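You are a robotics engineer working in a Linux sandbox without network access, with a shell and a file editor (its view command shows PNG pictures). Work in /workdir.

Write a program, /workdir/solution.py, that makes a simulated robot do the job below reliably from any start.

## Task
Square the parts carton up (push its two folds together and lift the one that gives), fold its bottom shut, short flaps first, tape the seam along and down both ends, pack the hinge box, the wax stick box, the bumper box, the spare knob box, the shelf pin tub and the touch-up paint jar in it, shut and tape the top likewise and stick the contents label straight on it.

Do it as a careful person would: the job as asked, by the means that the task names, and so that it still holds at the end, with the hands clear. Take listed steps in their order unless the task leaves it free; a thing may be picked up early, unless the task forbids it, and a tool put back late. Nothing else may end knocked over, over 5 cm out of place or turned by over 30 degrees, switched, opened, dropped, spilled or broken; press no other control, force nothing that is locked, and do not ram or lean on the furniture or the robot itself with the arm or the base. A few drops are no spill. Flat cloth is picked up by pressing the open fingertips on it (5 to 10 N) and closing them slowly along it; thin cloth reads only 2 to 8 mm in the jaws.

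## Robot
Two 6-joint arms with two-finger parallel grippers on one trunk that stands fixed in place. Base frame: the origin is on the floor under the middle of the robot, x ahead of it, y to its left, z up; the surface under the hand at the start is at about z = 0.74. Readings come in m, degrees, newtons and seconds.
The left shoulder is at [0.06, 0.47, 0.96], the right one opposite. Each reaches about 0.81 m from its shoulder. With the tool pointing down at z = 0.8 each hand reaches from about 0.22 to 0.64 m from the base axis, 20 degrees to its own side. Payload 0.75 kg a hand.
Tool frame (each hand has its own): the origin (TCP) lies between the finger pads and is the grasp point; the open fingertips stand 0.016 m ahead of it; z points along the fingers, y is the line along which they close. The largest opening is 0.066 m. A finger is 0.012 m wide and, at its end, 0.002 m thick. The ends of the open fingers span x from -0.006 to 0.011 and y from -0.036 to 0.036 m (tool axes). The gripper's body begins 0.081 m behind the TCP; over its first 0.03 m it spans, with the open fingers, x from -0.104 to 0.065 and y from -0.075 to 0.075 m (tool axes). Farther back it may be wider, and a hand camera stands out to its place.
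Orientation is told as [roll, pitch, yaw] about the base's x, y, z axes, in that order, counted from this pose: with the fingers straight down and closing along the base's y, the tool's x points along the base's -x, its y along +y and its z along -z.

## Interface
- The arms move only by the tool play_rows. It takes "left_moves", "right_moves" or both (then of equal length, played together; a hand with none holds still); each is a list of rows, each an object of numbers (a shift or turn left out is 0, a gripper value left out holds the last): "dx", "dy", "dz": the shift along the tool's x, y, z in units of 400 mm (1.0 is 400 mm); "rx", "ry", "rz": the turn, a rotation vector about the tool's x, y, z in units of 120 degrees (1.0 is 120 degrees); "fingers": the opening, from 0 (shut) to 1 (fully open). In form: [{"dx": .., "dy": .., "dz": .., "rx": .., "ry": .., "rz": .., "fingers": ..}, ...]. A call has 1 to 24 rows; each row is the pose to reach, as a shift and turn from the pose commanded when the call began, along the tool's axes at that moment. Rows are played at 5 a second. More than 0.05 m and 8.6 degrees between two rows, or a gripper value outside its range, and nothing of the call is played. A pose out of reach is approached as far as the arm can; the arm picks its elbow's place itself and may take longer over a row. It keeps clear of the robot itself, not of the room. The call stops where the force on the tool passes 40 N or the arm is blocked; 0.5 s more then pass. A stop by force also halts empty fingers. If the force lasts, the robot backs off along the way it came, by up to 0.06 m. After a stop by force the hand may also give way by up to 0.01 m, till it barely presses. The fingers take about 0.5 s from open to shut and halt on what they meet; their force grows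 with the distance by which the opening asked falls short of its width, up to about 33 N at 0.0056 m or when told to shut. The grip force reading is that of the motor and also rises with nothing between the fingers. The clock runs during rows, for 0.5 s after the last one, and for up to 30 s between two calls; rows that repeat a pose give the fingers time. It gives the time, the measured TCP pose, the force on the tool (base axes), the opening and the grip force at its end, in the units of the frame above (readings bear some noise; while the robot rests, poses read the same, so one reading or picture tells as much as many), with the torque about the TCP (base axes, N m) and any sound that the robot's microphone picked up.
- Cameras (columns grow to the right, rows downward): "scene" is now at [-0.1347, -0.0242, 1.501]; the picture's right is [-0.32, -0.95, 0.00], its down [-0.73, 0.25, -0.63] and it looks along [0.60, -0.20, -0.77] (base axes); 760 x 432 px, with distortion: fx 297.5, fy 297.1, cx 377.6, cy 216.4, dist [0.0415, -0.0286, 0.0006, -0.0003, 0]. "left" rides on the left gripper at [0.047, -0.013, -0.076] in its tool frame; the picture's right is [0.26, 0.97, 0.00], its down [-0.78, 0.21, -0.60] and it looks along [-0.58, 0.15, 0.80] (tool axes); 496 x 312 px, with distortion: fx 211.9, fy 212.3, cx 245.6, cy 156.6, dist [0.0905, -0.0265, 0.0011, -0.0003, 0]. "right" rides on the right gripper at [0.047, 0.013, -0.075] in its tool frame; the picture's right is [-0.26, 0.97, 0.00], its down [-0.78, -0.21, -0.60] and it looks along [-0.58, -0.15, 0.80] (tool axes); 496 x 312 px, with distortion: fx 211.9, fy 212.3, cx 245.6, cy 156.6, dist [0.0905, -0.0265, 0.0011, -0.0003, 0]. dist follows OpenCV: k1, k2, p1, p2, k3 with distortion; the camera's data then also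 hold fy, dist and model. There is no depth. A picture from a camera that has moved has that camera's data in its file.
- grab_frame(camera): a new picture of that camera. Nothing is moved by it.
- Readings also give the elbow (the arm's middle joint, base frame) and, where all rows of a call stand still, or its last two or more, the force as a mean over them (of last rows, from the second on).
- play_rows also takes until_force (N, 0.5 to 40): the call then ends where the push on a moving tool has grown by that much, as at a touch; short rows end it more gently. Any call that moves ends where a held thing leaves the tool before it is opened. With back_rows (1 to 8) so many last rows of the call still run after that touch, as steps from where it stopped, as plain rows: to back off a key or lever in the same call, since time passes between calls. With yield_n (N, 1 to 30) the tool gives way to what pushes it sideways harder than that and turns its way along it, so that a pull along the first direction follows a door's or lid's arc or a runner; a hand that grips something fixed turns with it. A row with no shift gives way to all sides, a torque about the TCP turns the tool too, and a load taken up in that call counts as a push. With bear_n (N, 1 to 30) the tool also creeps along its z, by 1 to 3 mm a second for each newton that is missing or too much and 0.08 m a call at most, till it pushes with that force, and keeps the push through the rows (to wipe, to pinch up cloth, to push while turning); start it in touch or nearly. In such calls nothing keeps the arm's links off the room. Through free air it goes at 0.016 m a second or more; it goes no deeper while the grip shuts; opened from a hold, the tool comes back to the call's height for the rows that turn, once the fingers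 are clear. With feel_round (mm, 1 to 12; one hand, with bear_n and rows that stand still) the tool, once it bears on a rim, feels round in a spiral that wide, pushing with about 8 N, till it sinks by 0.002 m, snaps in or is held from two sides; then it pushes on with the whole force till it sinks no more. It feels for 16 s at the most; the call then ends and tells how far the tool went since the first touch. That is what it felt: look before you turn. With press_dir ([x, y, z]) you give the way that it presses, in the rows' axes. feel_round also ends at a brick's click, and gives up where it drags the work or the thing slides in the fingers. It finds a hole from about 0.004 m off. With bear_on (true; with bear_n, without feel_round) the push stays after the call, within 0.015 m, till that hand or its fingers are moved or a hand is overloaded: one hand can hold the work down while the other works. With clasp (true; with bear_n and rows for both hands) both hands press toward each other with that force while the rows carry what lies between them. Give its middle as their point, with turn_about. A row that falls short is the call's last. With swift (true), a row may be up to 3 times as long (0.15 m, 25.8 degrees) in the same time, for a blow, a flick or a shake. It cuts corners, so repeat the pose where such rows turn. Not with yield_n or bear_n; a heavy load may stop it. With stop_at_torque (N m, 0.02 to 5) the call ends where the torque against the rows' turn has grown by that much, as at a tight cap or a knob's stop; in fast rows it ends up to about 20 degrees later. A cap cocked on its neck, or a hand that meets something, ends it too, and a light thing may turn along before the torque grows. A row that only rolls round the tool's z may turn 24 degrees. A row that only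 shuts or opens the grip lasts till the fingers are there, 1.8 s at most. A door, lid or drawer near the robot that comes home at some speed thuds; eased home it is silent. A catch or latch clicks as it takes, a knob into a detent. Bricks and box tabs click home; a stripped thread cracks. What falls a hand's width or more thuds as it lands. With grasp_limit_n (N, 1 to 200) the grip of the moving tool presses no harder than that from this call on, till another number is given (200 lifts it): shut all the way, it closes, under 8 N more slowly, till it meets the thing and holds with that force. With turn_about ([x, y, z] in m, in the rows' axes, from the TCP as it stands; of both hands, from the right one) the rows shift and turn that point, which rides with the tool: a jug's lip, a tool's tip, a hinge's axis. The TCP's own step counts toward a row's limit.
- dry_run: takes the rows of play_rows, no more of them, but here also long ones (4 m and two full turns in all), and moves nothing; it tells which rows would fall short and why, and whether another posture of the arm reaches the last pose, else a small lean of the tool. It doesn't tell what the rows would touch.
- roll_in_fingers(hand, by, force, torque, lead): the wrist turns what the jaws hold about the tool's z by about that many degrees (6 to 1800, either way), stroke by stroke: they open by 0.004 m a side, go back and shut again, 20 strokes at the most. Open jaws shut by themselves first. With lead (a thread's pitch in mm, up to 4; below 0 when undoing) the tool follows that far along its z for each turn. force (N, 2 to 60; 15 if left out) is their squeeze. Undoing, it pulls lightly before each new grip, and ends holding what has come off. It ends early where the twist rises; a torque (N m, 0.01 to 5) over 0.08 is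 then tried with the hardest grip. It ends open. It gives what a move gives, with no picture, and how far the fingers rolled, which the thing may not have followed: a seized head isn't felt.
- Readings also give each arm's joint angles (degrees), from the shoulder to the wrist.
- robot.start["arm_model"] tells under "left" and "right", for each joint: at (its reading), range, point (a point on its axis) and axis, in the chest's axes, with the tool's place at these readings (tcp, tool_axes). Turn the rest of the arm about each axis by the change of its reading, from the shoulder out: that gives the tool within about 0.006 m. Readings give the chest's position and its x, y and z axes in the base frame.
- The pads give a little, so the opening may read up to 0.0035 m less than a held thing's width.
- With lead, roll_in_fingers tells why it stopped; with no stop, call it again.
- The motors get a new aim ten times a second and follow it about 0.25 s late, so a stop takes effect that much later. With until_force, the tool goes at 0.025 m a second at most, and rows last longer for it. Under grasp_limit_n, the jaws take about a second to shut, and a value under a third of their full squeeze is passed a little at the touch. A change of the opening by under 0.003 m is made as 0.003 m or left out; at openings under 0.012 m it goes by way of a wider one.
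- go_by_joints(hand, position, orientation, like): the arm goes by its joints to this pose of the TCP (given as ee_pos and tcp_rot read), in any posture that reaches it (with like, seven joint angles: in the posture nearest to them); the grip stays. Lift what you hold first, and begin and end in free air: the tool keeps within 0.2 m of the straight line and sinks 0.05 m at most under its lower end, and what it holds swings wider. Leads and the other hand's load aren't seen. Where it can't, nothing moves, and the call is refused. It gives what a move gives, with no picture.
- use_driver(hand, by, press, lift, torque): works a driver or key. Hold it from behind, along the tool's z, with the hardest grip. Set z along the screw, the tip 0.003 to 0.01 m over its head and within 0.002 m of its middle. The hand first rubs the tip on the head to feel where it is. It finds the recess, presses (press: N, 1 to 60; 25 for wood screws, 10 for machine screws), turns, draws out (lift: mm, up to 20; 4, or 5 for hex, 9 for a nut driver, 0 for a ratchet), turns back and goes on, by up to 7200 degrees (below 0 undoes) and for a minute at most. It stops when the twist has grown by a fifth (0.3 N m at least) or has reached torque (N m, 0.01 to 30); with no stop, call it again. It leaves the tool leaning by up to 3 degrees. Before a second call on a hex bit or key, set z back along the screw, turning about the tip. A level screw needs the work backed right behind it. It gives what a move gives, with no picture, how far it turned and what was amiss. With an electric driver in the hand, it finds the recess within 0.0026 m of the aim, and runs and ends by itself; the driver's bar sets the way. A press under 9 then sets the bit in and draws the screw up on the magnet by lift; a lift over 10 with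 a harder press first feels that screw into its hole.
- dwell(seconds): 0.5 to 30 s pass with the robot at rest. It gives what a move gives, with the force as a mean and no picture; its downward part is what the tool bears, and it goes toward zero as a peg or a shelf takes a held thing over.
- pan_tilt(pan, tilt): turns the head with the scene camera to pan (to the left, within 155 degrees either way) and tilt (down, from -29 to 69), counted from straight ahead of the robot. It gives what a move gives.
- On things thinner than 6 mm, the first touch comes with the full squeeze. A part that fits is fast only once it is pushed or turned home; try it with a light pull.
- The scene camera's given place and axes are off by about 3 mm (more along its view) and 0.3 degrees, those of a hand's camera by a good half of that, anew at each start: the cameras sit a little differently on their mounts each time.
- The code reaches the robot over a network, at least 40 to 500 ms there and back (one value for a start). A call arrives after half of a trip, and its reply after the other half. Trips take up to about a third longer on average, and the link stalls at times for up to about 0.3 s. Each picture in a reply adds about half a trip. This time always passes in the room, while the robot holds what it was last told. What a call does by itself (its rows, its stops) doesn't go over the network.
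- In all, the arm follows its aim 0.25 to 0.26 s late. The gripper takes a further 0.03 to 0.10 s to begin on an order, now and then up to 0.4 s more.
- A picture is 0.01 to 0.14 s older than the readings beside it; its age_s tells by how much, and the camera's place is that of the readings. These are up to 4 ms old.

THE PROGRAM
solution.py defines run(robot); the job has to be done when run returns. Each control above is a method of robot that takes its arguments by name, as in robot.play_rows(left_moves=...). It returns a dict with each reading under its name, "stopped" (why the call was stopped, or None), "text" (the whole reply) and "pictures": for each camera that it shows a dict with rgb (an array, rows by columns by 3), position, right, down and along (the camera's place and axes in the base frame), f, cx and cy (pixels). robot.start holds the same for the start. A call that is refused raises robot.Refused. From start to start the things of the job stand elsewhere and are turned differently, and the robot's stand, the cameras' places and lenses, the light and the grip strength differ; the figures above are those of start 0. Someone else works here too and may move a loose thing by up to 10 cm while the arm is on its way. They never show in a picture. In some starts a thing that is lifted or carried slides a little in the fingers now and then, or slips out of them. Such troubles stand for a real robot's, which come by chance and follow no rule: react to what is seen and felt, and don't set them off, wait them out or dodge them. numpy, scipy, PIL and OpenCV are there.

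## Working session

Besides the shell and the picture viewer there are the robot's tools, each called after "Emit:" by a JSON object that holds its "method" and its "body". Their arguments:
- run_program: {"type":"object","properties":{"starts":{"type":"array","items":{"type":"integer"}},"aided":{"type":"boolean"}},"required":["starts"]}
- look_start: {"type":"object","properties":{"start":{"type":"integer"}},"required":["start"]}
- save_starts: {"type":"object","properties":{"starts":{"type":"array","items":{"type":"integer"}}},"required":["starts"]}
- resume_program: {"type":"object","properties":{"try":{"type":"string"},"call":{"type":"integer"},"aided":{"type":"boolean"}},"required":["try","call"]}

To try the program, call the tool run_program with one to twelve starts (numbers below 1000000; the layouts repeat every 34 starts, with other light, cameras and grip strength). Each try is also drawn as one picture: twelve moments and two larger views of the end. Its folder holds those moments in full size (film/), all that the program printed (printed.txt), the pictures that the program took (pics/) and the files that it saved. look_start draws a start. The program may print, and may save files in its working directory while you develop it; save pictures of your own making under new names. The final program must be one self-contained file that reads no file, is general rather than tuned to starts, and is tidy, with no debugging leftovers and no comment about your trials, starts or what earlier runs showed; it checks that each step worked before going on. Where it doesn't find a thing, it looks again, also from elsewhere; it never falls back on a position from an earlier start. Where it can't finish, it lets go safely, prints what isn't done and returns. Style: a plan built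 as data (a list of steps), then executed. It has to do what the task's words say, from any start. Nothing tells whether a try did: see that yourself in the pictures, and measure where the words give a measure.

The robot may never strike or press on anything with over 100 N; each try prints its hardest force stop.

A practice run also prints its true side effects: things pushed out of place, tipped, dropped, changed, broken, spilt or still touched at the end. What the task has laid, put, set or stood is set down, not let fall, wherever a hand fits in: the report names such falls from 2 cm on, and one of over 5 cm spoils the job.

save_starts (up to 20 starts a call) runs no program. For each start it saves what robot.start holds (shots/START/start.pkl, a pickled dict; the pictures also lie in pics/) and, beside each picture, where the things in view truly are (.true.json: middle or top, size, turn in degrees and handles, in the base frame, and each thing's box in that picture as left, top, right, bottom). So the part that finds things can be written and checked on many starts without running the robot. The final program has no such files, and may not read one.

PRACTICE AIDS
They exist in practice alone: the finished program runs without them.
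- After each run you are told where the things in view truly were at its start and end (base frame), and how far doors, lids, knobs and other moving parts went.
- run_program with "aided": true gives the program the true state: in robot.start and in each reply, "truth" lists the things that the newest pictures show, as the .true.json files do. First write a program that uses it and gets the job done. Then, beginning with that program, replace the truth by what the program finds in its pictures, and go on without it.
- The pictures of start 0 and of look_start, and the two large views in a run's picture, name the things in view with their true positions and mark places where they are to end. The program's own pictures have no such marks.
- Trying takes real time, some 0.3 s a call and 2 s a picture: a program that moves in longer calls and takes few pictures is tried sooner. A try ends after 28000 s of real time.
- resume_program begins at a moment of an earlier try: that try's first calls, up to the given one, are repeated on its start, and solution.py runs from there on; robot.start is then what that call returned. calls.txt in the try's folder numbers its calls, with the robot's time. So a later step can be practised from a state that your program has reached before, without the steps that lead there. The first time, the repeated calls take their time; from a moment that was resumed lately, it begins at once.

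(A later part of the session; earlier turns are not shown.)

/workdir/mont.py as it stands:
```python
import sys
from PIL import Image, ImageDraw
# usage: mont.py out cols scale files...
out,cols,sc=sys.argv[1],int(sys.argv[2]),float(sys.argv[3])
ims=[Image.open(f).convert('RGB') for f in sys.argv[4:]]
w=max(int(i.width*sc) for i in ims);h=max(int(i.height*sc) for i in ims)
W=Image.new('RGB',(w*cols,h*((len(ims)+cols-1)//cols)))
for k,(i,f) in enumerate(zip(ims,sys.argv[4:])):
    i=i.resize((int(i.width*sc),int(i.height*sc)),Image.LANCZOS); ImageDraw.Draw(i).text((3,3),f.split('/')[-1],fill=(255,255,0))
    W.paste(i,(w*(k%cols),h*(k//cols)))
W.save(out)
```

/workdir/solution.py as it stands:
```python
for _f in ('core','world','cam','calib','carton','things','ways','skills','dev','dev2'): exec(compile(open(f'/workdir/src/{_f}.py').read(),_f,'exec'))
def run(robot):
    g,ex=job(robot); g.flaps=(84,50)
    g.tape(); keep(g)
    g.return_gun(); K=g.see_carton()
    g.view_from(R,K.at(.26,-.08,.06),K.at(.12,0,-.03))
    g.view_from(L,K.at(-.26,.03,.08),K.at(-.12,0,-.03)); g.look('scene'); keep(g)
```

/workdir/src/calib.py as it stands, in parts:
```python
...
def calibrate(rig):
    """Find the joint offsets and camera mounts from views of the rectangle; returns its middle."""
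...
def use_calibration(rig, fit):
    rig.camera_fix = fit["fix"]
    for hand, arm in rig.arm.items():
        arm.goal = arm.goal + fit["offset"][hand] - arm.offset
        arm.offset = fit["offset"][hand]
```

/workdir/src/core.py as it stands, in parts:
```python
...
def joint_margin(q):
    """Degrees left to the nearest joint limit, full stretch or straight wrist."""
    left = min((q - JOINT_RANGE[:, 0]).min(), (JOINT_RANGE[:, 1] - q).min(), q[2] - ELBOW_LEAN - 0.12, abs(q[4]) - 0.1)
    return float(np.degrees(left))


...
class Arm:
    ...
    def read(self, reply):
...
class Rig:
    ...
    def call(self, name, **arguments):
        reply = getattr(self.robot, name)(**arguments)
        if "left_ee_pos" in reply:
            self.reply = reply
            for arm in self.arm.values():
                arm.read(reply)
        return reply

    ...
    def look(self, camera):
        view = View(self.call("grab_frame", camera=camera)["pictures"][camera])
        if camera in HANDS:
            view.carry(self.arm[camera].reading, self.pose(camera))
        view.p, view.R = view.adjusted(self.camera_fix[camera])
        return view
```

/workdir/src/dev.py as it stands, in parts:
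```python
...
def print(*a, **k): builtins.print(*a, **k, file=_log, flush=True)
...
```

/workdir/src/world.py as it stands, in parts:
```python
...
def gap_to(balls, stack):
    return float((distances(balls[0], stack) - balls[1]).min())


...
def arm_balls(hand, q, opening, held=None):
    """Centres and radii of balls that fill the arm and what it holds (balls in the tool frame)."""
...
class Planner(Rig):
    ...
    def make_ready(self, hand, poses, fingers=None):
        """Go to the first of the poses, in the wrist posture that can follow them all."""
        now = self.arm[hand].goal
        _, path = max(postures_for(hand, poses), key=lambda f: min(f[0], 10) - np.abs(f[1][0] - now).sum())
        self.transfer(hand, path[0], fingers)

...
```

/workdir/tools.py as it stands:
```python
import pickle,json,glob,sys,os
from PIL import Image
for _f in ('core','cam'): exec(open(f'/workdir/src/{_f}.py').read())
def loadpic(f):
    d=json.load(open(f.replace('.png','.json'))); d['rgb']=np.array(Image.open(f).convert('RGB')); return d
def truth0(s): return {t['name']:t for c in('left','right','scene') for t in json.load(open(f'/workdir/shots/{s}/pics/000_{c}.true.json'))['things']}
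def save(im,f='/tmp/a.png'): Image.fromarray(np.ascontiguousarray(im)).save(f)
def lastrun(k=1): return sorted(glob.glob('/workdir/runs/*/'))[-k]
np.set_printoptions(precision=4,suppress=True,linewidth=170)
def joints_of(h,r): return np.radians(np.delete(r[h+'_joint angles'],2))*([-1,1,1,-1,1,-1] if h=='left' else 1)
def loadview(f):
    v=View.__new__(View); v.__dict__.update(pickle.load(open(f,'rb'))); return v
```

```bash
cd /workdir; python3 mont.py /tmp/a.png 2 1.0 shots/0/pics/000_scene.png shots/5/pics/000_scene.png shots/6/pics/000_scene.png shots/11/pics/000_scene.png; cat runs/064*/solution.py | tail -30; cat runs/056*/solution.py | tail -30; cat runs/057*/solution.py | tail -30; cat runs/020*/solution.py | tail -20
```

```text
for _f in ('core','world','cam','calib','carton','things','skills','dev','dev2'): exec(compile(open(f'/workdir/src/{_f}.py').read(),_f,'exec'))
def run(robot):
    g,ex=job(robot); K=true_carton(g,(90,90))
    for n in ITEM_SIZE: true_item(g,n)
    F=Feeder((.59,.005),0); g.things['feeder']=F.blocks(); g.things['label']=F.label_blocks()
    it=true_item(g,'hinge box'); opts=[]
    for yaw in (it.yaw,it.yaw-180):
        for tilt in range(-40,50,10):
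            at=placed(it.grip(tilt),it.foot,rot(Z,yaw)); to=placed(it.grip(tilt),vec(.47,.215,TABLE),np.eye(3))
            opts.append((min(g.rate(L,[raised(at,.07),at],1,('hinge box','bench')),g.rate(L,[raised(to,.07),to],1,('hinge box','bench'))),yaw,tilt))
    print(sorted(opts)[::-1][:4]); _,yaw,tilt=max(opts); grip=it.grip(tilt)
    g.pick(L,it,yaw,grip); g.set_down(L,Item(it.name,(.47,.215,TABLE),0),grip)
    g.move_carton((K.middle-.076*Z,azimuth(K.along),-35),(vec(.36,.005,TABLE+.08),-80,145),.94)
    carton(g); keep(g)
for _f in ('core','world','cam','calib','carton','dev'): exec(compile(open(f'/workdir/src/{_f}.py').read(),_f,'exec'))
exec(open('/workdir/src/steps0.py').read()); exec(open('/workdir/src/steps1.py').read())
def lab(g,K,tag=''):
    t=g.fresh.get('contents label')
    if not t: print(g.n,tag,'unseen'); return
    c=np.array(t['centre'])-K.middle
    print(g.n,tag,f"u{c@K.along*1000:.0f} a{c@K.across*1000:.0f} z{c[2]*1000:.0f} yaw{wrap(t['yaw']+90-azimuth(K.along)):.0f} tilt{t['tilt']}",((np.array(t['foot_top_z'])-K.middle[2])*1000).round(),{k:v for k,v in t.items() if k not in('name','box','centre','size','yaw','tilt','foot_top_z')})
def run(robot):
    g,ex=resumed(robot); K=true_carton(g,(90,90)); h=L_; print(K.middle)
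    sg=90 if aim(-65,14,90)[:,0]@X<0 else -90
    R=aim(azimuth(K.along)-65,8,sg)
    def P(hh): return tip(K.at(-.047+.016*min(1,hh/.05)**2,.054,hh+.002),R)
    g.view_from(R_,vec(.36,-.30,1.06),K.at(0,.04))
    g.go(h,g.target(h)[0]+.06*Z)
    g.make_ready(h,[P(.09),P(.008)]); g.settle(h); g.look(R_); lab(g,K); show(g,h)
    for hh in (.06,.05,.04,.03,.02,.008):
        g.go(h,*P(hh),step=.005); lab(g,K,hh)
        if hh in(.05,.03,.008): g.look(R_)
    keep(g)
    g.grip(h,.15); lab(g,K,'open'); g.look(R_)
    for k in range(3):
        g.shift(h,-.012*R[:,2],step=.004); lab(g,K,'back'); g.look(R_)
    g.shift(h,-.04*R[:,2]+.04*Z); lab(g,K,'away'); g.look(R_); watch(g,1,3); lab(g,K); g.look('scene'); keep(g)
for _f in ('core','world','cam','calib','carton','dev'): exec(compile(open(f'/workdir/src/{_f}.py').read(),_f,'exec'))
exec(open('/workdir/src/steps0.py').read()); exec(open('/workdir/src/steps1.py').read())
def lab(g,K,tag=''):
    t=g.fresh.get('contents label')
    if not t: print(g.n,tag,'unseen'); return
    c=np.array(t['centre'])-K.middle
    print(g.n,tag,f"u{c@K.along*1000:.0f} a{c@K.across*1000:.0f} z{c[2]*1000:.0f} yaw{wrap(t['yaw']+90-azimuth(K.along)):.0f} tilt{t['tilt']}",((np.array(t['foot_top_z'])-K.middle[2])*1000).round(),{k:v for k,v in t.items() if k not in('name','box','centre','size','yaw','tilt','foot_top_z')})
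def run(robot):
    g,ex=resumed(robot); K=true_carton(g,(90,90)); h=L_; print(K.middle)
    R=g.target(h)[1]; Q=aim(azimuth(-K.along),55,0)
    def W(u,hh,f=0,a=.036): return (*tip(K.at(u,a,hh+.002),Q),-f*Z)
    g.make_ready(R_,[W(.03,.04),W(.03,0),W(-.05,0)],.7); g.settle(R_)
    g.trace({R_:[W(.03,.005),W(.03,0,8)]},step=.01); lab(g,K,'pressed'); show(g,R_)
    g.trace({R_:[W(0,0,10)]},step=.01); lab(g,K,'wiped'); show(g,R_); g.look(R_); g.look('scene')
    g.grip(h,.15); lab(g,K,'open')
    for k in range(4):
        g.shift(h,-.008*R[:,2],step=.004); lab(g,K,'back'); show(g,h); carton(g)
    g.look(R_); g.shift(h,-.05*R[:,2]+.04*Z); lab(g,K,'away'); g.look(R_); g.shift(h,-.05*R[:,2]+.04*Z); g.look(h)
    g.trace({R_:[W(-.05,0,8)]},step=.01); lab(g,K,'wiped'); carton(g); g.look(R_)
    g.trace({R_:[W(-.05,.05)]}); lab(g,K,'up'); g.look(R_);watch(g,1,3); lab(g,K); g.look('scene'); keep(g)
        return B+0.004*Z+(0.172-s)*e-push*u
    def hand(pt): return pt+0.033*n-0.016*RR[:,2],RR
    p0=A+0.412*u+0.003*Z
    g.swing({L:tip(PL-0.02*u+0.06*Z,RL),Rr:hand(p0+0.02*u+0.06*Z)},{L:0,Rr:1}); g.settle(L); g.settle(Rr)
    g.trace({L:[tip(PL-0.02*u,RL)],Rr:[hand(p0+0.02*u)]},step=0.015); show(g,L); show(g,Rr); carton(g)
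    g.trace({L:[tip(PL+0.005*u,RL)],Rr:[hand(p0-0.012*u)]},step=0.006); show(g,L); show(g,Rr); carton(g); g.look('scene')
    for th in (10,20,35,50,65,78):
        e=np.cos(np.radians(th))*u+np.sin(np.radians(th))*Z
        g.go(Rr,*hand(B+0.172*e+0.008*RR[:,2]-0.012*u*(th<60)),step=0.01); show(g,Rr,th); carton(g)
    g.look('scene'); g.shift(L,-0.05*u+0.02*Z); g.shift(L,-0.12*u+0.1*Z); carton(g,'stop gone')
    def nest(th,pre):
        e=np.cos(np.radians(th))*u+np.sin(np.radians(th))*Z
        s=0.066*n[2]/e[2]
        return hand(B+0.002*Z+(0.175-s)*e+0.002*np.cross(a,e)*np.sign(np.cross(a,e)@u)-pre*Z)
    for th in (85,95,105,115,125,136):
        g.go(Rr,*nest(th,0.004),step=0.01); show(g,Rr,th); carton(g)
    g.look('scene'); watch(g,1)
    for th in (120,100,85):
        g.go(Rr,*nest(th,-0.004),step=0.02); carton(g,th)
    g.shift(Rr,0.03*u+0.05*Z); watch(g,2); g.look('scene'); box_truth(g); [print(t) for t in g.fresh.values() if 'carton' in t['name']]; g.call('dwell',seconds=0.5); keep(g)
```

View /tmp/a.png

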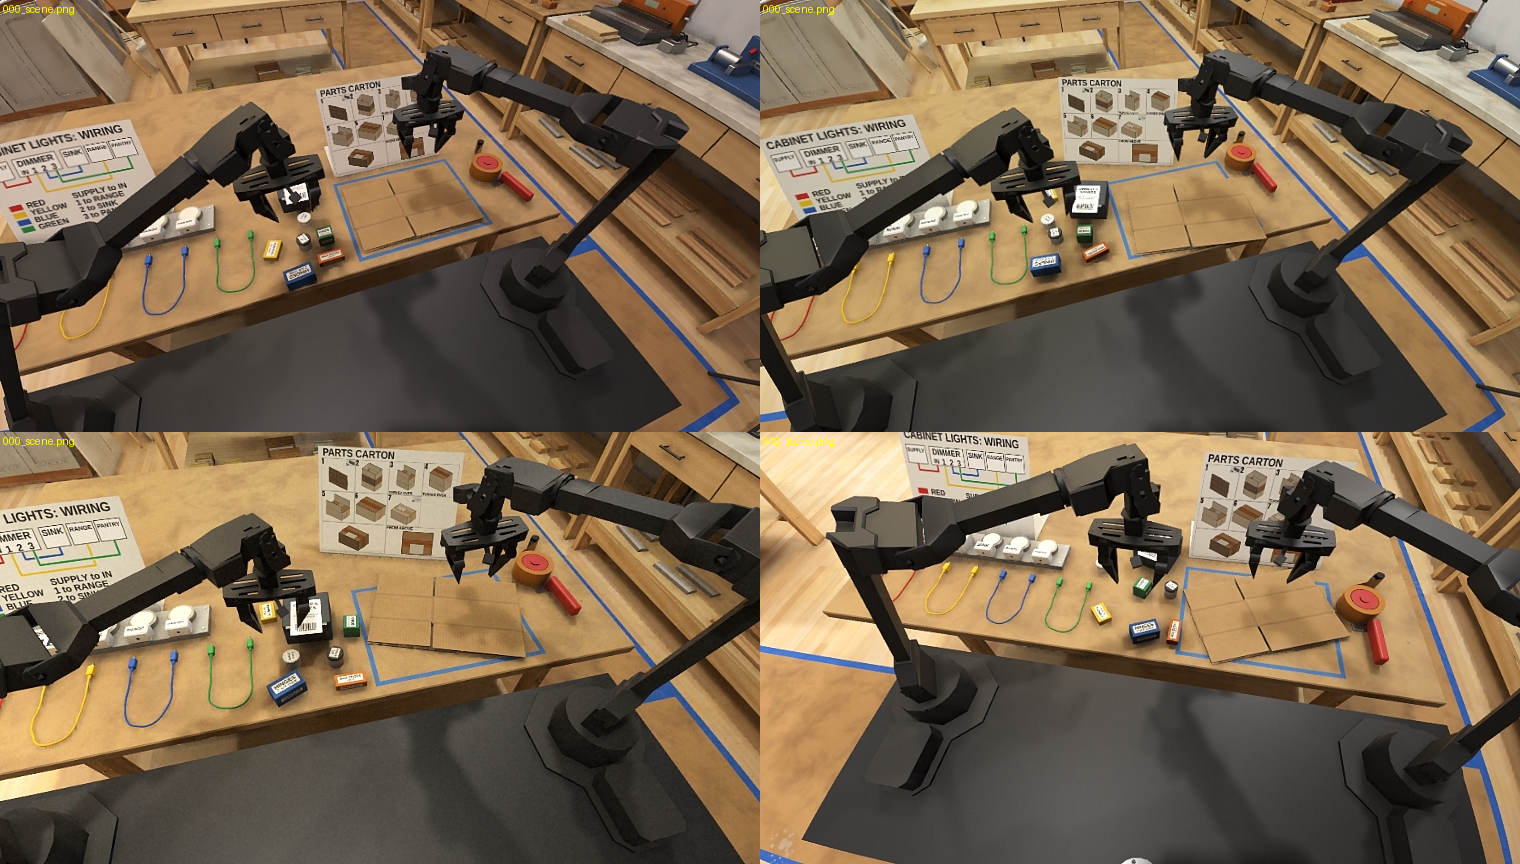

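```bash
cd /workdir
cat > /tmp/w/lay.py <<'E'
exec(open('/workdir/tools.py').read())
for s in range(20):
    T=truth0(s); o=f'{s:2d} '
    for n in ('hinge box','wax stick box','bumper box','spare knob box','shelf pin tub','touch-up paint jar','contents label','parts carton','red tape gun'):
        t=T.get(n); o+= (f"{t['centre'][0]*100:3.0f},{t['centre'][1]*100:3.0f}" + (f",{t['yaw']:4.0f}" if n in('contents label','parts carton','red tape gun') else '')+' |') if t else '   -    |'
    print(o)
print(sorted(set(n for s in range(20) for n in truth0(s))))
E
python3 /tmp/w/lay.py; cat runs/009*/solution.py | tail -8; cat runs/01[0-2]*/solution.py | grep -n -i -A8 "def run" | cut -c1-220 | head -40
```

```text
 0  31,  5 | 34, -4 | 42, 11 | 42, -4 | 50,  0 | 41,  2 | 59,  0, -90 |   -    |   -    |
 1  33, 10 | 36, -9 | 48,  4 | 46, -9 | 55, -9 | 56, -2 | 59,  8, -89 | 47,-31, -62 |   -    |
 2  29,  0 | 26,-14 | 39,  6 | 54,-14 | 36,-12 | 44,-10 | 55,  2,-109 | 39,-35, -68 |   -    |
 3  36, 12 | 35, -5 | 46, 16 | 50,  2 | 57, 22 | 42,  3 | 58,  7, -94 | 45,-26, -81 |   -    |
 4  37,  3 | 34,-10 | 43, -8 | 57,-15 | 46,  8 | 50,-10 | 59, -4, -90 | 47,-31, -90 |   -    |
 5  35, 12 | 36, -3 | 63,  8 | 43, -1 | 51,  9 | 44,  8 | 52, -4,-107 | 44,-28, -98 |   -    |
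 6  34,  9 | 33, -6 | 60, 12 | 50,-10 | 42,  7 | 40, -4 | 50,  2, -95 |   -    |   -    |
 7  35, 12 | 36,  1 | 52, 20 | 43, 21 | 51,  8 | 46,  0 | 60,  5, -88 |   -    |   -    |
 8  34, 10 | 42,  5 | 40, -6 | 57, 13 | 62,-11 | 51, -6 | 59,  1, -86 | 47,-27, -86 |   -    |
 9  40, 15 | 37,  4 | 52, 17 | 44, -0 | 60, 26 | 52,  8 | 64,  9,-102 | 47,-19, -64 |   -    |
10  34,  8 | 37, -3 | 45,  8 | 45,-10 | 53,  5 | 48, -3 | 63,  4,-108 |   -    |   -    |
11  36,  7 | 38, -1 | 40, 21 | 52, 10 | 59, 25 | 52,  2 | 64,  9,-108 | 46,-18, -68 |   -    |
12  34, 11 | 33, -3 | 43,  9 | 41, -1 | 50,  4 | 54, -3 | 59,  7, -91 | 46,-26, -91 |   -    |
13  41,  5 | 51, -4 | 57, 11 | 31, -7 | 33, 13 | 33,  7 | 59,  0, -90 | 47,-26, -90 |   -    |
14  42,  5 | 52, -6 | 37, 14 | 42, -4 | 34,  2 | 51,  4 | 59,  5, -94 | 44,-30, -95 |   -    |
15  38, 11 | 49, -0 | 37,  1 | 46,  6 | 42, 23 | 58, 20 | 59, 10, -90 |   -    |   -    |
16  36,  4 | 37, -5 | 60, 13 | 47, -9 | 45,  9 | 47,  0 | 56,  1, -89 | 46,-28, -77 |   -    |
17  33, -2 | 45, -5 | 40, 10 | 49, 12 | 59,-10 | 51,  0 | 60,  3, -79 |   -    |   -    |
18  31, -4 | 28,-14 | 46, -4 | 38,-17 | 55, -1 | 47,-15 | 57,-14, -99 |   -    |   -    |
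19  35, 14 | 39,  2 | 60, 26 | 43, 16 | 52, 18 | 49,  5 | 60,  6, -80 | 41,-16, -89 |   -    |
['blue light lead', 'blue plug', 'bumper box', 'contents label', 'green light lead', 'green plug', 'hinge box', 'label feeder', 'parts carton', 'parts carton back bottom flap', 'parts carton back top flap', 'parts carton back wall', 'parts carton front bottom flap', 'parts carton front top flap', 'parts carton inside', 'parts carton left bottom flap', 'parts carton left top flap', 'parts carton left wall', 'parts carton right bottom flap', 'shelf pin tub', 'spare knob box', 'touch-up paint jar', 'wax stick box', 'wiring chart']
            try:
                if min(joint_margin(ik(h,c+d*Z,R)) for d in (0,0.08))>8: break
            except Trouble: pass
        g.swing({h:(c+0.08*Z,R)},{h:1}); g.settle(h); g.go(h,c,step=0.015); show(g,h,n); g.settle(h); show(g,h)
        print(g.grip(h,0), TRUTH[n]['centre']); g.go(h,c+0.08*Z); show(g,h); print(TRUTH[n]['centre'],TRUTH[n]['tilt'])
        R2=rot(Z,-yaw if 'box' in n else -az)@R; p=vec(*s,c[2])
        g.swing({h:(p+0.08*Z,R2)}); g.settle(h); g.go(h,p,step=0.015); show(g,h); g.grip(h,1); g.go(h,p+0.08*Z); print(TRUTH[n]['centre'])
    g.swing({h:(vec(0.35,0.1,1.0),DOWN),'right':(vec(0.35,-0.45,1.0),DOWN)}); g.look('scene'); g.call('dwell',seconds=0.5); keep(g)
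2:def run(robot):
3-    g,_=resumed(robot); g.look('scene'); L,Rr='left','right'
4-    devpick(g,L,'hinge box',(0.42,0.22))
5-    g.swing({L:(vec(0.35,0.2,1.0),DOWN)})
6-    A,u,a=flat_frame(); print(A,u,a)
7-    p=A+0.19*u+Z*0.012
8-    g.swing({Rr:(p+0.08*Z,aim(90,80))},{Rr:1}); g.settle(Rr)
9-    g.go(Rr,p+0.02*Z,step=0.015); g.settle(Rr); g.go(Rr,p+0.006*Z,step=0.005); show(g,Rr,'press'); carton(g)
10-    g.shift(Rr,vec(-0.08,0.17,0),step=0.015); show(g,Rr,'dragged'); carton(g); g.shift(Rr,0.08*Z)
--
27:def run(robot):
28-    g,_=resumed(robot); g.look('scene'); [print(t) for t in g.fresh.values() if 'carton' in t['name']]; L,Rr='left','right'
29-    devpick(g,L,'hinge box',(0.42,0.22))
30-    g.swing({L:(vec(0.35,0.2,1.0),DOWN)})
31-    A,u,a=flat_frame(); print(A,u,a)
32-    p=A+0.19*u+Z*0.012
33-    g.swing({Rr:(p+0.08*Z,aim(90,80))},{Rr:1}); g.settle(Rr)
34-    g.go(Rr,p+0.02*Z,step=0.015); g.settle(Rr); g.go(Rr,p+0.006*Z,step=0.005); show(g,Rr,'press'); carton(g)
35-    g.shift(Rr,vec(-0.08,0.17,0),step=0.015); show(g,Rr,'dragged'); carton(g); g.shift(Rr,0.08*Z)
--
52:def run(robot):
53-    g,_=resumed(robot); g.look('scene'); L,Rr='left','right'
54-    A,u,a=flat_frame(); print(A,u,a)
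55-    C=A+0.41*u; az=azimuth(u)
56-    RL=aim(-45,42); RR=aim(az+180,45)
57-    PL=A-0.02*a-0.016*RL[:,2]+0.004*Z-0.002*u; PR=C-0.016*RR[:,2]+0.005*Z-0.02*a
58-    g.swing({L:(PL-0.02*u+0.06*Z,RL),Rr:(PR+0.02*u+0.06*Z,RR)},{L:0,Rr:1}); g.settle(L); g.settle(Rr)
59-    g.trace({L:[(PL-0.02*u,RL)],Rr:[(PR+0.02*u,RR)]},step=0.01); show(g,L); show(g,Rr); carton(g)
60-    g.trace({L:[(PL+0.006*u,RL)],Rr:[(PR-0.008*u,RR)]},step=0.005); show(g,L); show(g,Rr); carton(g); g.look(Rr); g.look(L); g.look('scene'); 
```

```bash
cd /workdir; mv cache/cal0.pkl cache/cal0_old.pkl; cat hdr.py - > solution.py <<'E'
def run(robot):
    g=Job(robot); g.n=0; g.fresh={}
    global fit_calibration
    f0=fit_calibration
    def f1(shots,mark):
        pickle.dump(([(c,v.__dict__,q) for c,v,q in shots],mark),open('shots.pkl','wb')); return f0(shots,mark)
    fit_calibration=f1
    fit=calibrate(g); print({k: v for k, v in fit.items() if k != 'offset'}, {h: np.degrees(v).round(2) for h, v in fit['offset'].items()})
    pickle.dump(fit,open('fit.pkl','wb')); use_calibration(g,fit)
    out=[]
    for pan,tilt in ((-20,52),(10,52),(35,52)):
        g.call('pan_tilt',pan=pan,tilt=tilt); v=g.look('scene'); out.append(('scene',v.__dict__,None,dict(g.fresh)))
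    for p,a in (((.36,0,1.0),(-70,85,180)),((.36,.0,.95),(-80,80,0)),((.45,.15,.92),(-30,80,0)),((.33,.4,.92),(0,85,0)),((.55,.0,.95),(-45,50,0))):
        try: g.make_ready(L,[(vec(*p),aim(*a))],1)
        except Trouble as e: print(e); continue
        g.call('dwell',seconds=.5); v=g.look(L); out.append((L,v.__dict__,g.arm[L].q,dict(g.fresh)))
    pickle.dump(out,open('views.pkl','wb')); print(g.reply['time_s'])
E
sed -n 1,3p solution.py | cut -c1-200; python3 - <<'E'
exec(open('/workdir/hdr.py').read().replace(",'dev','dev2'",""))
for h in HANDS:
    for p,a in CALIBRATION_POSES[h]:
        q=ik(h,vec(*p),aim(*a)); b=arm_balls(h,q,.066); print(h,np.degrees(q).round(), round(joint_margin(q)), round((b[0][:,2]-b[1]).min(),3), round(gap_to(b,ROBOT_STACK),3))
E
```

```text
for _f in ('core','world','cam','calib','carton','things','ways','skills','dev','dev2'): exec(compile(open(f'/workdir/src/{_f}.py').read(),_f,'exec'))
def run(robot):
    g=Job(robot); g.n=0; g.fresh={}
left [-48.  37.  64.   8.  39.  68.] 33 0.916 0.055
left [-72.  33.  68.  14.  52.  62.] 37 0.92 0.059
left [-49.  31.  68. -15.  94.  42.] 32 0.924 0.06
left [-85.  51.  55.  74.  71.   9.] 19 0.905 0.043
left [-42.  51.  50. -71.  85. -10.] 19 0.935 0.044
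left [-55.  19.  96. -48.  26. -48.] 20 0.936 0.068
left [-66.  49.  35. -11.  80. -75.] 17 0.935 0.046
right [ -34.   -6.  118.    5.   86. -125.] 40 0.938 0.076
right [-29.  32.  76.  42.  99. -93.] 27 0.935 0.06
right [ 39.  -3. 113.   8.  76. -24.] 50 0.94 0.075
right [-57. -11. 122.  43.  95. -13.] 31 0.976 0.076
right [ 48. -25. 141. -50.  80.  15.] 37 0.964 0.074
right [ 35.  43.  44.  -0.  94. 115.] 26 0.945 0.051
right [  6.  24.  88.  48.  86. 124.] 40 0.938 0.065
```

Emit:
{"method": "run_program", "body": {"starts": [0,2,9,18], "aided": true}}

```text
start 0: the program ran to its end; ended at 129 s after 72 calls; force stops 0; side effects: none; picture: runs/073_start0/film.png
truly, at the start (base frame, m): hinge box middle [0.308, 0.049, 0.76], turned 97.0 degrees; parts carton inside top [0.425, -0.26, 0.828], turned -90.0 degrees; wax stick box middle [0.345, -0.045, 0.751], turned -89.0 degrees; bumper box middle [0.424, 0.112, 0.75], turned 159.0 degrees; spare knob box middle [0.42, -0.045, 0.76], turned -89.0 degrees; shelf pin tub middle [0.502, 0.003, 0.757], turned 146.0 degrees; touch-up paint jar middle [0.414, 0.019, 0.761], turned -159.0 degrees; contents label middle [0.59, 0.005, 0.815], turned -90.0 degrees; parts carton front bottom flap middle [0.376, -0.26, 0.742], turned to 0.0 degrees (shut 90.0, open 0.0); parts carton left bottom flap middle [0.38, -0.225, 0.749], turned to 0.0 degrees (shut 90.0, open 0.0); parts carton back bottom flap middle [0.376, -0.43, 0.752], turned to 0.0 degrees (shut 90.0, open 0.0); parts carton left wall middle [0.47, -0.225, 0.749], turned to 2.0 degrees (shut 90.0, open 0.0); parts carton back wall middle [0.47, -0.43, 0.752], turned to 178.0 degrees (shut 90.0, open 0.0); parts carton left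 top flap middle [0.56, -0.225, 0.749], turned to 0.0 degrees (shut 90.0, open 0.0); parts carton front top flap middle [0.564, -0.26, 0.742], turned to 0.0 degrees (shut 90.0, open 0.0); parts carton back top flap middle [0.564, -0.43, 0.752], turned to 0.0 degrees (shut 90.0, open 0.0)
truly, at the end (base frame, m): hinge box middle [0.308, 0.049, 0.76], turned 97.0 degrees; parts carton inside top [0.425, -0.26, 0.828], turned -90.0 degrees; wax stick box middle [0.345, -0.045, 0.751], turned -89.0 degrees; bumper box middle [0.424, 0.112, 0.75], turned 159.0 degrees; spare knob box middle [0.42, -0.045, 0.76], turned -89.0 degrees; shelf pin tub middle [0.502, 0.003, 0.757], turned 146.0 degrees; touch-up paint jar middle [0.414, 0.019, 0.761], turned -159.0 degrees; contents label middle [0.59, 0.005, 0.815], turned -90.0 degrees; label feeder middle [0.616, 0.005, 0.777], turned -90.0 degrees; green plug middle [0.506, 0.172, 0.747], turned -90.0 degrees; parts carton left top flap middle [0.56, -0.225, 0.749], turned to 0.0 degrees (shut 90.0, open 0.0); parts carton left wall middle [0.47, -0.225, 0.749], turned to 2.0 degrees (shut 90.0, open 0.0); parts carton front top flap middle [0.564, -0.26, 0.742], turned to 0.0 degrees (shut 90.0, open 0.0); green light lead middle [0.396, 0.22, 0.743]; green plug middle [0.506, 0.268, 0.747], turned -90.0 degrees; parts carton left bottom flap middle [0.38, -0.225, 0.749], turned to 0.0 degrees (shut 90.0, open 0.0)
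truly, parts that move: parts carton front bottom flap turns from 90 (shut) to 0 (open) degrees: 0 at the start, 0 to 0 on the way, 0 at the end; parts carton left bottom flap turns from 90 (shut) to 0 (open) degrees: 0 at the start, 0 to 0 on the way, 0 at the end; parts carton back bottom flap turns from 90 (shut) to 0 (open) degrees: 0 at the start, 0 to 0 on the way, 0 at the end; parts carton left wall turns from 90 (shut) to 0 (open) degrees: 2 at the start, 2 to 2 on the way, 2 at the end; parts carton back wall turns from 90 (shut) to 0 (open) degrees: 178 at the start, 178 to 178 on the way, 178 at the end; parts carton left top flap turns from 90 (shut) to 0 (open) degrees: 0 at the start, 0 to 0 on the way, 0 at the end; parts carton front top flap turns from 90 (shut) to 0 (open) degrees: 0 at the start, 0 to 0 on the way, 0 at the end; parts carton back top flap turns from 90 (shut) to 0 (open) degrees: 0 at the start, 0 to 0 on the way, 0 at the end

start 2: the program ran to its end; ended at 128 s after 72 calls; force stops 0; side effects: none; picture: runs/073_start2/film.png
truly, at the start (base frame, m): parts carton middle [0.39, -0.347, 0.742], turned -68.0 degrees; hinge box middle [0.29, 0.003, 0.76], turned 63.0 degrees; parts carton inside top [0.349, -0.364, 0.828], turned -68.0 degrees; wax stick box middle [0.263, -0.143, 0.751], turned -90.0 degrees; bumper box middle [0.389, 0.055, 0.75], turned -90.0 degrees; spare knob box middle [0.537, -0.136, 0.76], turned -159.0 degrees; shelf pin tub middle [0.356, -0.123, 0.757], turned -175.0 degrees; touch-up paint jar middle [0.435, -0.099, 0.761], turned 123.0 degrees; contents label middle [0.551, 0.021, 0.815], turned -109.0 degrees; parts carton front bottom flap middle [0.303, -0.383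, 0.742], turned to 0.0 degrees (shut 90.0, open 0.0); parts carton left bottom flap middle [0.293, -0.349, 0.749], turned to 0.0 degrees (shut 90.0, open 0.0); parts carton back bottom flap middle [0.367, -0.54, 0.752], turned to 0.0 degrees (shut 90.0, open 0.0); parts carton left wall middle [0.377, -0.315, 0.749], turned to 2.0 degrees (shut 90.0, open 0.0); parts carton back wall middle [0.454, -0.504, 0.752], turned to 178.0 degrees (shut 90.0, open 0.0); green light lead middle [0.346, 0.17, 0.743]; green plug middle [0.456, 0.122, 0.747], turned -90.0 degrees
truly, at the end (base frame, m): parts carton middle [0.39, -0.347, 0.742], turned -68.0 degrees; hinge box middle [0.29, 0.003, 0.76], turned 63.0 degrees; parts carton inside top [0.349, -0.364, 0.828], turned -68.0 degrees; wax stick box middle [0.263, -0.143, 0.751], turned -90.0 degrees; bumper box middle [0.389, 0.055, 0.75], turned -90.0 degrees; spare knob box middle [0.537, -0.136, 0.76], turned -159.0 degrees; shelf pin tub middle [0.356, -0.123, 0.757], turned -175.0 degrees; touch-up paint jar middle [0.435, -0.099, 0.761], turned 123.0 degrees; contents label middle [0.551, 0.021, 0.815], turned -109.0 degrees; label feeder middle [0.576, 0.012, 0.777], turned -109.0 degrees; green plug middle [0.456, 0.122, 0.747], turned -90.0 degrees; green plug middle [0.456, 0.218, 0.747], turned -90.0 degrees; green light lead middle [0.346, 0.17, 0.743]; parts carton left top flap middle [0.46, -0.281, 0.749], turned to 0.0 degrees (shut 90.0, open 0.0); parts carton back bottom flap middle [0.367, -0.54, 0.752], turned to 0.0 degrees (shut 90.0, open 0.0); blue plug middle [0.456, 0.307, 0.747], turned -90.0 degrees
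truly, parts that move: parts carton front bottom flap turns from 90 (shut) to 0 (open) degrees: 0 at the start, 0 to 0 on the way, 0 at the end; parts carton left bottom flap turns from 90 (shut) to 0 (open) degrees: 0 at the start, 0 to 0 on the way, 0 at the end; parts carton back bottom flap turns from 90 (shut) to 0 (open) degrees: 0 at the start, 0 to 0 on the way, 0 at the end; parts carton left wall turns from 90 (shut) to 0 (open) degrees: 2 at the start, 2 to 2 on the way, 2 at the end; parts carton back wall turns from 90 (shut) to 0 (open) degrees: 178 at the start, 178 to 178 on the way, 178 at the end; parts carton left top flap turns from 90 (shut) to 0 (open) degrees: 0 at the start, 0 to 0 on the way, 0 at the end; parts carton front top flap turns from 90 (shut) to 0 (open) degrees: 0 at the start, 0 to 0 on the way, 0 at the end; parts carton back top flap turns from 90 (shut) to 0 (open) degrees: 0 at the start, 0 to 0 on the way, 0 at the end

start 9: the program ran to its end; ended at 131 s after 72 calls; force stops 0; side effects: none; picture: runs/073_start9/film.png
truly, at the start (base frame, m): parts carton middle [0.467, -0.19, 0.742], turned -64.0 degrees; hinge box middle [0.395, 0.152, 0.76], turned 113.0 degrees; parts carton inside top [0.427, -0.209, 0.828], turned -64.0 degrees; wax stick box middle [0.366, 0.036, 0.751], turned -116.0 degrees; bumper box middle [0.518, 0.173, 0.75], turned 123.0 degrees; spare knob box middle [0.445, -0.003, 0.76], turned -128.0 degrees; shelf pin tub middle [0.599, 0.261, 0.757], turned 0.0 degrees; touch-up paint jar middle [0.521, 0.08, 0.761], turned 71.0 degrees; contents label middle [0.641, 0.088, 0.815], turned -102.0 degrees; parts carton left bottom flap middle [0.371, -0.198, 0.749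], turned to 0.0 degrees (shut 90.0, open 0.0); green light lead middle [0.396, 0.32, 0.743]; parts carton front bottom flap middle [0.383, -0.231, 0.742], turned to 0.0 degrees (shut 90.0, open 0.0); green plug middle [0.506, 0.272, 0.747], turned -90.0 degrees; parts carton left wall middle [0.452, -0.158, 0.749], turned to 2.0 degrees (shut 90.0, open 0.0); parts carton left top flap middle [0.533, -0.119, 0.749], turned to 0.0 degrees (shut 90.0, open 0.0); green plug middle [0.506, 0.368, 0.747], turned -90.0 degrees
truly, at the end (base frame, m): parts carton middle [0.467, -0.19, 0.742], turned -64.0 degrees; hinge box middle [0.395, 0.152, 0.76], turned 113.0 degrees; parts carton inside top [0.427, -0.209, 0.828], turned -64.0 degrees; wax stick box middle [0.366, 0.036, 0.751], turned -116.0 degrees; bumper box middle [0.518, 0.173, 0.75], turned 123.0 degrees; spare knob box middle [0.445, -0.003, 0.76], turned -128.0 degrees; shelf pin tub middle [0.599, 0.261, 0.757], turned 0.0 degrees; touch-up paint jar middle [0.521, 0.08, 0.761], turned 71.0 degrees; contents label middle [0.641, 0.088, 0.815], turned -102.0 degrees; label feeder middle [0.667, 0.083, 0.777], turned -102.0 degrees; parts carton left top flap middle [0.533, -0.119, 0.749], turned to 0.0 degrees (shut 90.0, open 0.0); parts carton front top flap middle [0.552, -0.148, 0.742], turned to 0.0 degrees (shut 90.0, open 0.0); parts carton left wall middle [0.452, -0.158, 0.749], turned to 2.0 degrees (shut 90.0, open 0.0); parts carton left bottom flap middle [0.371, -0.198, 0.749], turned to 0.0 degrees (shut 90.0, open 0.0); green plug middle [0.506, 0.272, 0.747], turned -90.0 degrees; parts carton front bottom flap middle [0.383, -0.231, 0.742], turned to 0.0 degrees (shut 90.0, open 0.0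)
truly, parts that move: parts carton left bottom flap turns from 90 (shut) to 0 (open) degrees: 0 at the start, 0 to 0 on the way, 0 at the end; parts carton front bottom flap turns from 90 (shut) to 0 (open) degrees: 0 at the start, 0 to 0 on the way, 0 at the end; parts carton left wall turns from 90 (shut) to 0 (open) degrees: 2 at the start, 2 to 2 on the way, 2 at the end; parts carton left top flap turns from 90 (shut) to 0 (open) degrees: 0 at the start, 0 to 0 on the way, 0 at the end; parts carton front top flap turns from 90 (shut) to 0 (open) degrees: 0 at the start, 0 to 0 on the way, 0 at the end; parts carton back bottom flap turns from 90 (shut) to 0 (open) degrees: 0 at the start, 0 to 0 on the way, 0 at the end; parts carton back wall turns from 90 (shut) to 0 (open) degrees: 178 at the start, 178 to 178 on the way, 178 at the end; parts carton right bottom flap turns from 90 (shut) to 0 (open) degrees: -0 at the start, -0 to -0 on the way, -0 at the end

start 18: the program ran to its end; ended at 163 s after 72 calls; force stops 0; side effects: none; picture: runs/073_start18/film.png
truly, at the start (base frame, m): hinge box middle [0.312, -0.042, 0.76], turned -103.0 degrees; parts carton inside top [0.322, -0.35, 0.828], turned -85.0 degrees; wax stick box middle [0.285, -0.137, 0.751], turned -31.0 degrees; bumper box middle [0.46, -0.042, 0.75], turned -130.0 degrees; spare knob box middle [0.375, -0.169, 0.76], turned -50.0 degrees; shelf pin tub middle [0.545, -0.011, 0.757], turned -178.0 degrees; touch-up paint jar middle [0.467, -0.151, 0.761], turned -72.0 degrees; contents label middle [0.568, -0.141, 0.815], turned -99.0 degrees; parts carton back bottom flap middle [0.29, -0.524, 0.752], turned to 0.0 degrees (shut 90.0, open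 0.0); parts carton front bottom flap middle [0.273, -0.355, 0.742], turned to 0.0 degrees (shut 90.0, open 0.0); parts carton left bottom flap middle [0.274, -0.32, 0.749], turned to 0.0 degrees (shut 90.0, open 0.0); parts carton back wall middle [0.383, -0.515, 0.752], turned to 178.0 degrees (shut 90.0, open 0.0); blue plug middle [0.456, 0.353, 0.747], turned -90.0 degrees; parts carton left wall middle [0.364, -0.311, 0.749], turned to 2.0 degrees (shut 90.0, open 0.0); wiring chart middle [0.716, 0.515, 0.873], turned -90.0 degrees; blue light lead middle [0.346, 0.305, 0.743]
truly, at the end (base frame, m): parts carton middle [0.367, -0.346, 0.742], turned -85.0 degrees; hinge box middle [0.312, -0.042, 0.76], turned -103.0 degrees; parts carton inside top [0.322, -0.35, 0.828], turned -85.0 degrees; wax stick box middle [0.285, -0.137, 0.751], turned -31.0 degrees; bumper box middle [0.46, -0.042, 0.75], turned -130.0 degrees; spare knob box middle [0.375, -0.169, 0.76], turned -50.0 degrees; shelf pin tub middle [0.545, -0.011, 0.757], turned -178.0 degrees; touch-up paint jar middle [0.467, -0.151, 0.761], turned -72.0 degrees; contents label middle [0.568, -0.141, 0.815], turned -99.0 degrees; label feeder middle [0.594, -0.145, 0.777], turned -99.0 degrees; green plug middle [0.456, 0.072, 0.747], turned -90.0 degrees; green plug middle [0.456, 0.168, 0.747], turned -90.0 degrees; green light lead middle [0.346, 0.12, 0.743]; blue plug middle [0.456, 0.257, 0.747], turned -90.0 degrees; parts carton left top flap middle [0.453, -0.302, 0.749], turned to 0.0 degrees (shut 90.0, open 0.0); parts carton back bottom flap middle [0.29, -0.524, 0.752], turned to 0.0 degrees (shut 90.0, open 0.0)
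truly, parts that move: parts carton back bottom flap turns from 90 (shut) to 0 (open) degrees: 0 at the start, 0 to 0 on the way, 0 at the end; parts carton front bottom flap turns from 90 (shut) to 0 (open) degrees: 0 at the start, 0 to 0 on the way, 0 at the end; parts carton left bottom flap turns from 90 (shut) to 0 (open) degrees: 0 at the start, 0 to 0 on the way, 0 at the end; parts carton back wall turns from 90 (shut) to 0 (open) degrees: 178 at the start, 178 to 178 on the way, 178 at the end; parts carton left wall turns from 90 (shut) to 0 (open) degrees: 2 at the start, 2 to 2 on the way, 2 at the end; parts carton back top flap turns from 90 (shut) to 0 (open) degrees: 0 at the start, 0 to 0 on the way, 0 at the end; parts carton left top flap turns from 90 (shut) to 0 (open) degrees: 0 at the start, 0 to 0 on the way, 0 at the end; parts carton front top flap turns from 90 (shut) to 0 (open) degrees: 0 at the start, 0 to 0 on the way, 0 at the end
```

```bash
cd /workdir; for s in 0 2 9 18; do cat runs/073_start$s/log.txt | cut -c1-700; cp runs/073_start$s/fit.pkl cache/cal$s.pkl; done; python3 - <<'E'
import pickle,numpy as np
np.set_printoptions(precision=2,suppress=True)
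f=pickle.load(open('/workdir/cache/cal0_old.pkl','rb')); print({h:np.degrees(v) for h,v in f['offset'].items()},f['fix'],f['mark'])
V=pickle.load(open('/workdir/runs/073_start0/views.pkl','rb'))
print(V[3][3]['hinge box'])
E
```

```text
{'fix': {'left': array([ 1.3288, -0.7244, -5.154 ,  0.0734, -0.0409, -0.0355]), 'right': array([-0.6191, -0.7207,  5.4825, -0.0926,  0.2959,  0.0281]), 'scene': array([ 1.5617, -3.5592,  4.0715,  0.0671,  0.1352,  0.0565])}, 'mark': array([ 0.4838, -0.3453]), 'support': {'left': np.int64(7), 'right': np.int64(7), 'scene': np.int64(1)}} {'left': array([-0.08, -0.3 ,  0.86, -0.63, -3.28, -3.35]), 'right': array([-0.55, -0.24,  0.32,  1.09, -1.74, -0.52])}
128.6
{'fix': {'left': array([ 0.2779, -0.8247, -2.4455, -0.212 ,  0.0655,  0.0406]), 'right': array([ 0.7092,  1.1725,  1.1836, -0.0659, -0.0941, -0.0431]), 'scene': array([ 0.1422, -0.1669, -2.1574, -0.0274,  0.4673, -0.393 ])}, 'mark': array([ 0.4344, -0.3954]), 'support': {'left': np.int64(7), 'right': np.int64(7), 'scene': np.int64(1)}} {'left': array([ 1.35, -0.04, -0.22, -3.52,  0.4 ,  0.33]), 'right': array([-0.17,  0.11, -0.01,  0.14, -1.29,  2.27])}
127.7
{'fix': {'left': array([-0.55  , -0.1136,  2.7106,  0.0625, -0.266 , -0.0238]), 'right': array([ 1.1012,  0.6852,  0.214 , -0.007 ,  0.0034,  0.0019]), 'scene': array([ 0.3775, -0.6186, -0.1493,  0.2611,  0.2095, -0.1154])}, 'mark': array([ 0.478 , -0.2451]), 'support': {'left': np.int64(7), 'right': np.int64(7), 'scene': np.int64(1)}} {'left': array([ 0.  , -0.39,  0.21, -0.85, -0.38, -0.25]), 'right': array([-0.3 ,  0.05, -0.08,  1.05,  1.03,  0.94])}
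130.7
{'fix': {'left': array([-0.0242, -0.1427,  0.6328, -0.081 ,  0.0655,  0.0369]), 'right': array([-0.0549,  0.7498, -1.9302, -0.1079, -0.1175, -0.0477]), 'scene': array([ 0.4698,  0.6908,  0.2855, -0.0673,  0.2944,  0.2082])}, 'mark': array([ 0.4331, -0.4449]), 'support': {'left': np.int64(5), 'right': np.int64(4), 'scene': np.int64(1)}} {'left': array([-0.39,  0.46, -0.22,  1.86, -0.36, -0.96]), 'right': array([ 1.49, -0.02,  0.03, -3.68, -0.81, -4.44])}
162.0
{'left': array([-0.1 , -0.02,  0.58, -0.54, -3.17, -3.35]), 'right': array([-0.43, -0.39,  0.51,  1.08, -1.83, -0.54])} {'left': array([ 1.21, -0.33, -7.22, -0.07, -0.03, -0.02]), 'right': array([ 0.74, -0.47,  5.7 , -0.05,  0.06,  0.03]), 'scene': array([ 1.28, -2.86,  3.72,  0.07,  0.15,  0.06])} [ 0.48 -0.34]
{'name': 'hinge box', 'centre': [0.308, 0.049, 0.76], 'size': [0.078, 0.044, 0.04], 'yaw': 97.0, 'tilt': 0, 'foot_top_z': [0.74, 0.78]}
```

```bash
cd /workdir; cat > /tmp/w/v1.py <<'E'
exec(open('/workdir/tools.py').read())
rows=[]
for s in (0,2,9,18):
    V=pickle.load(open(f'/workdir/runs/073_start{s}/views.pkl','rb'))
    rows.append(np.hstack([V[1][1]['rgb'][60:372,130:626],V[4][1]['rgb'],V[5][1]['rgb']]))
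save(np.vstack(rows))
E
python3 /tmp/w/v1.py
```

```text
(no output)
```

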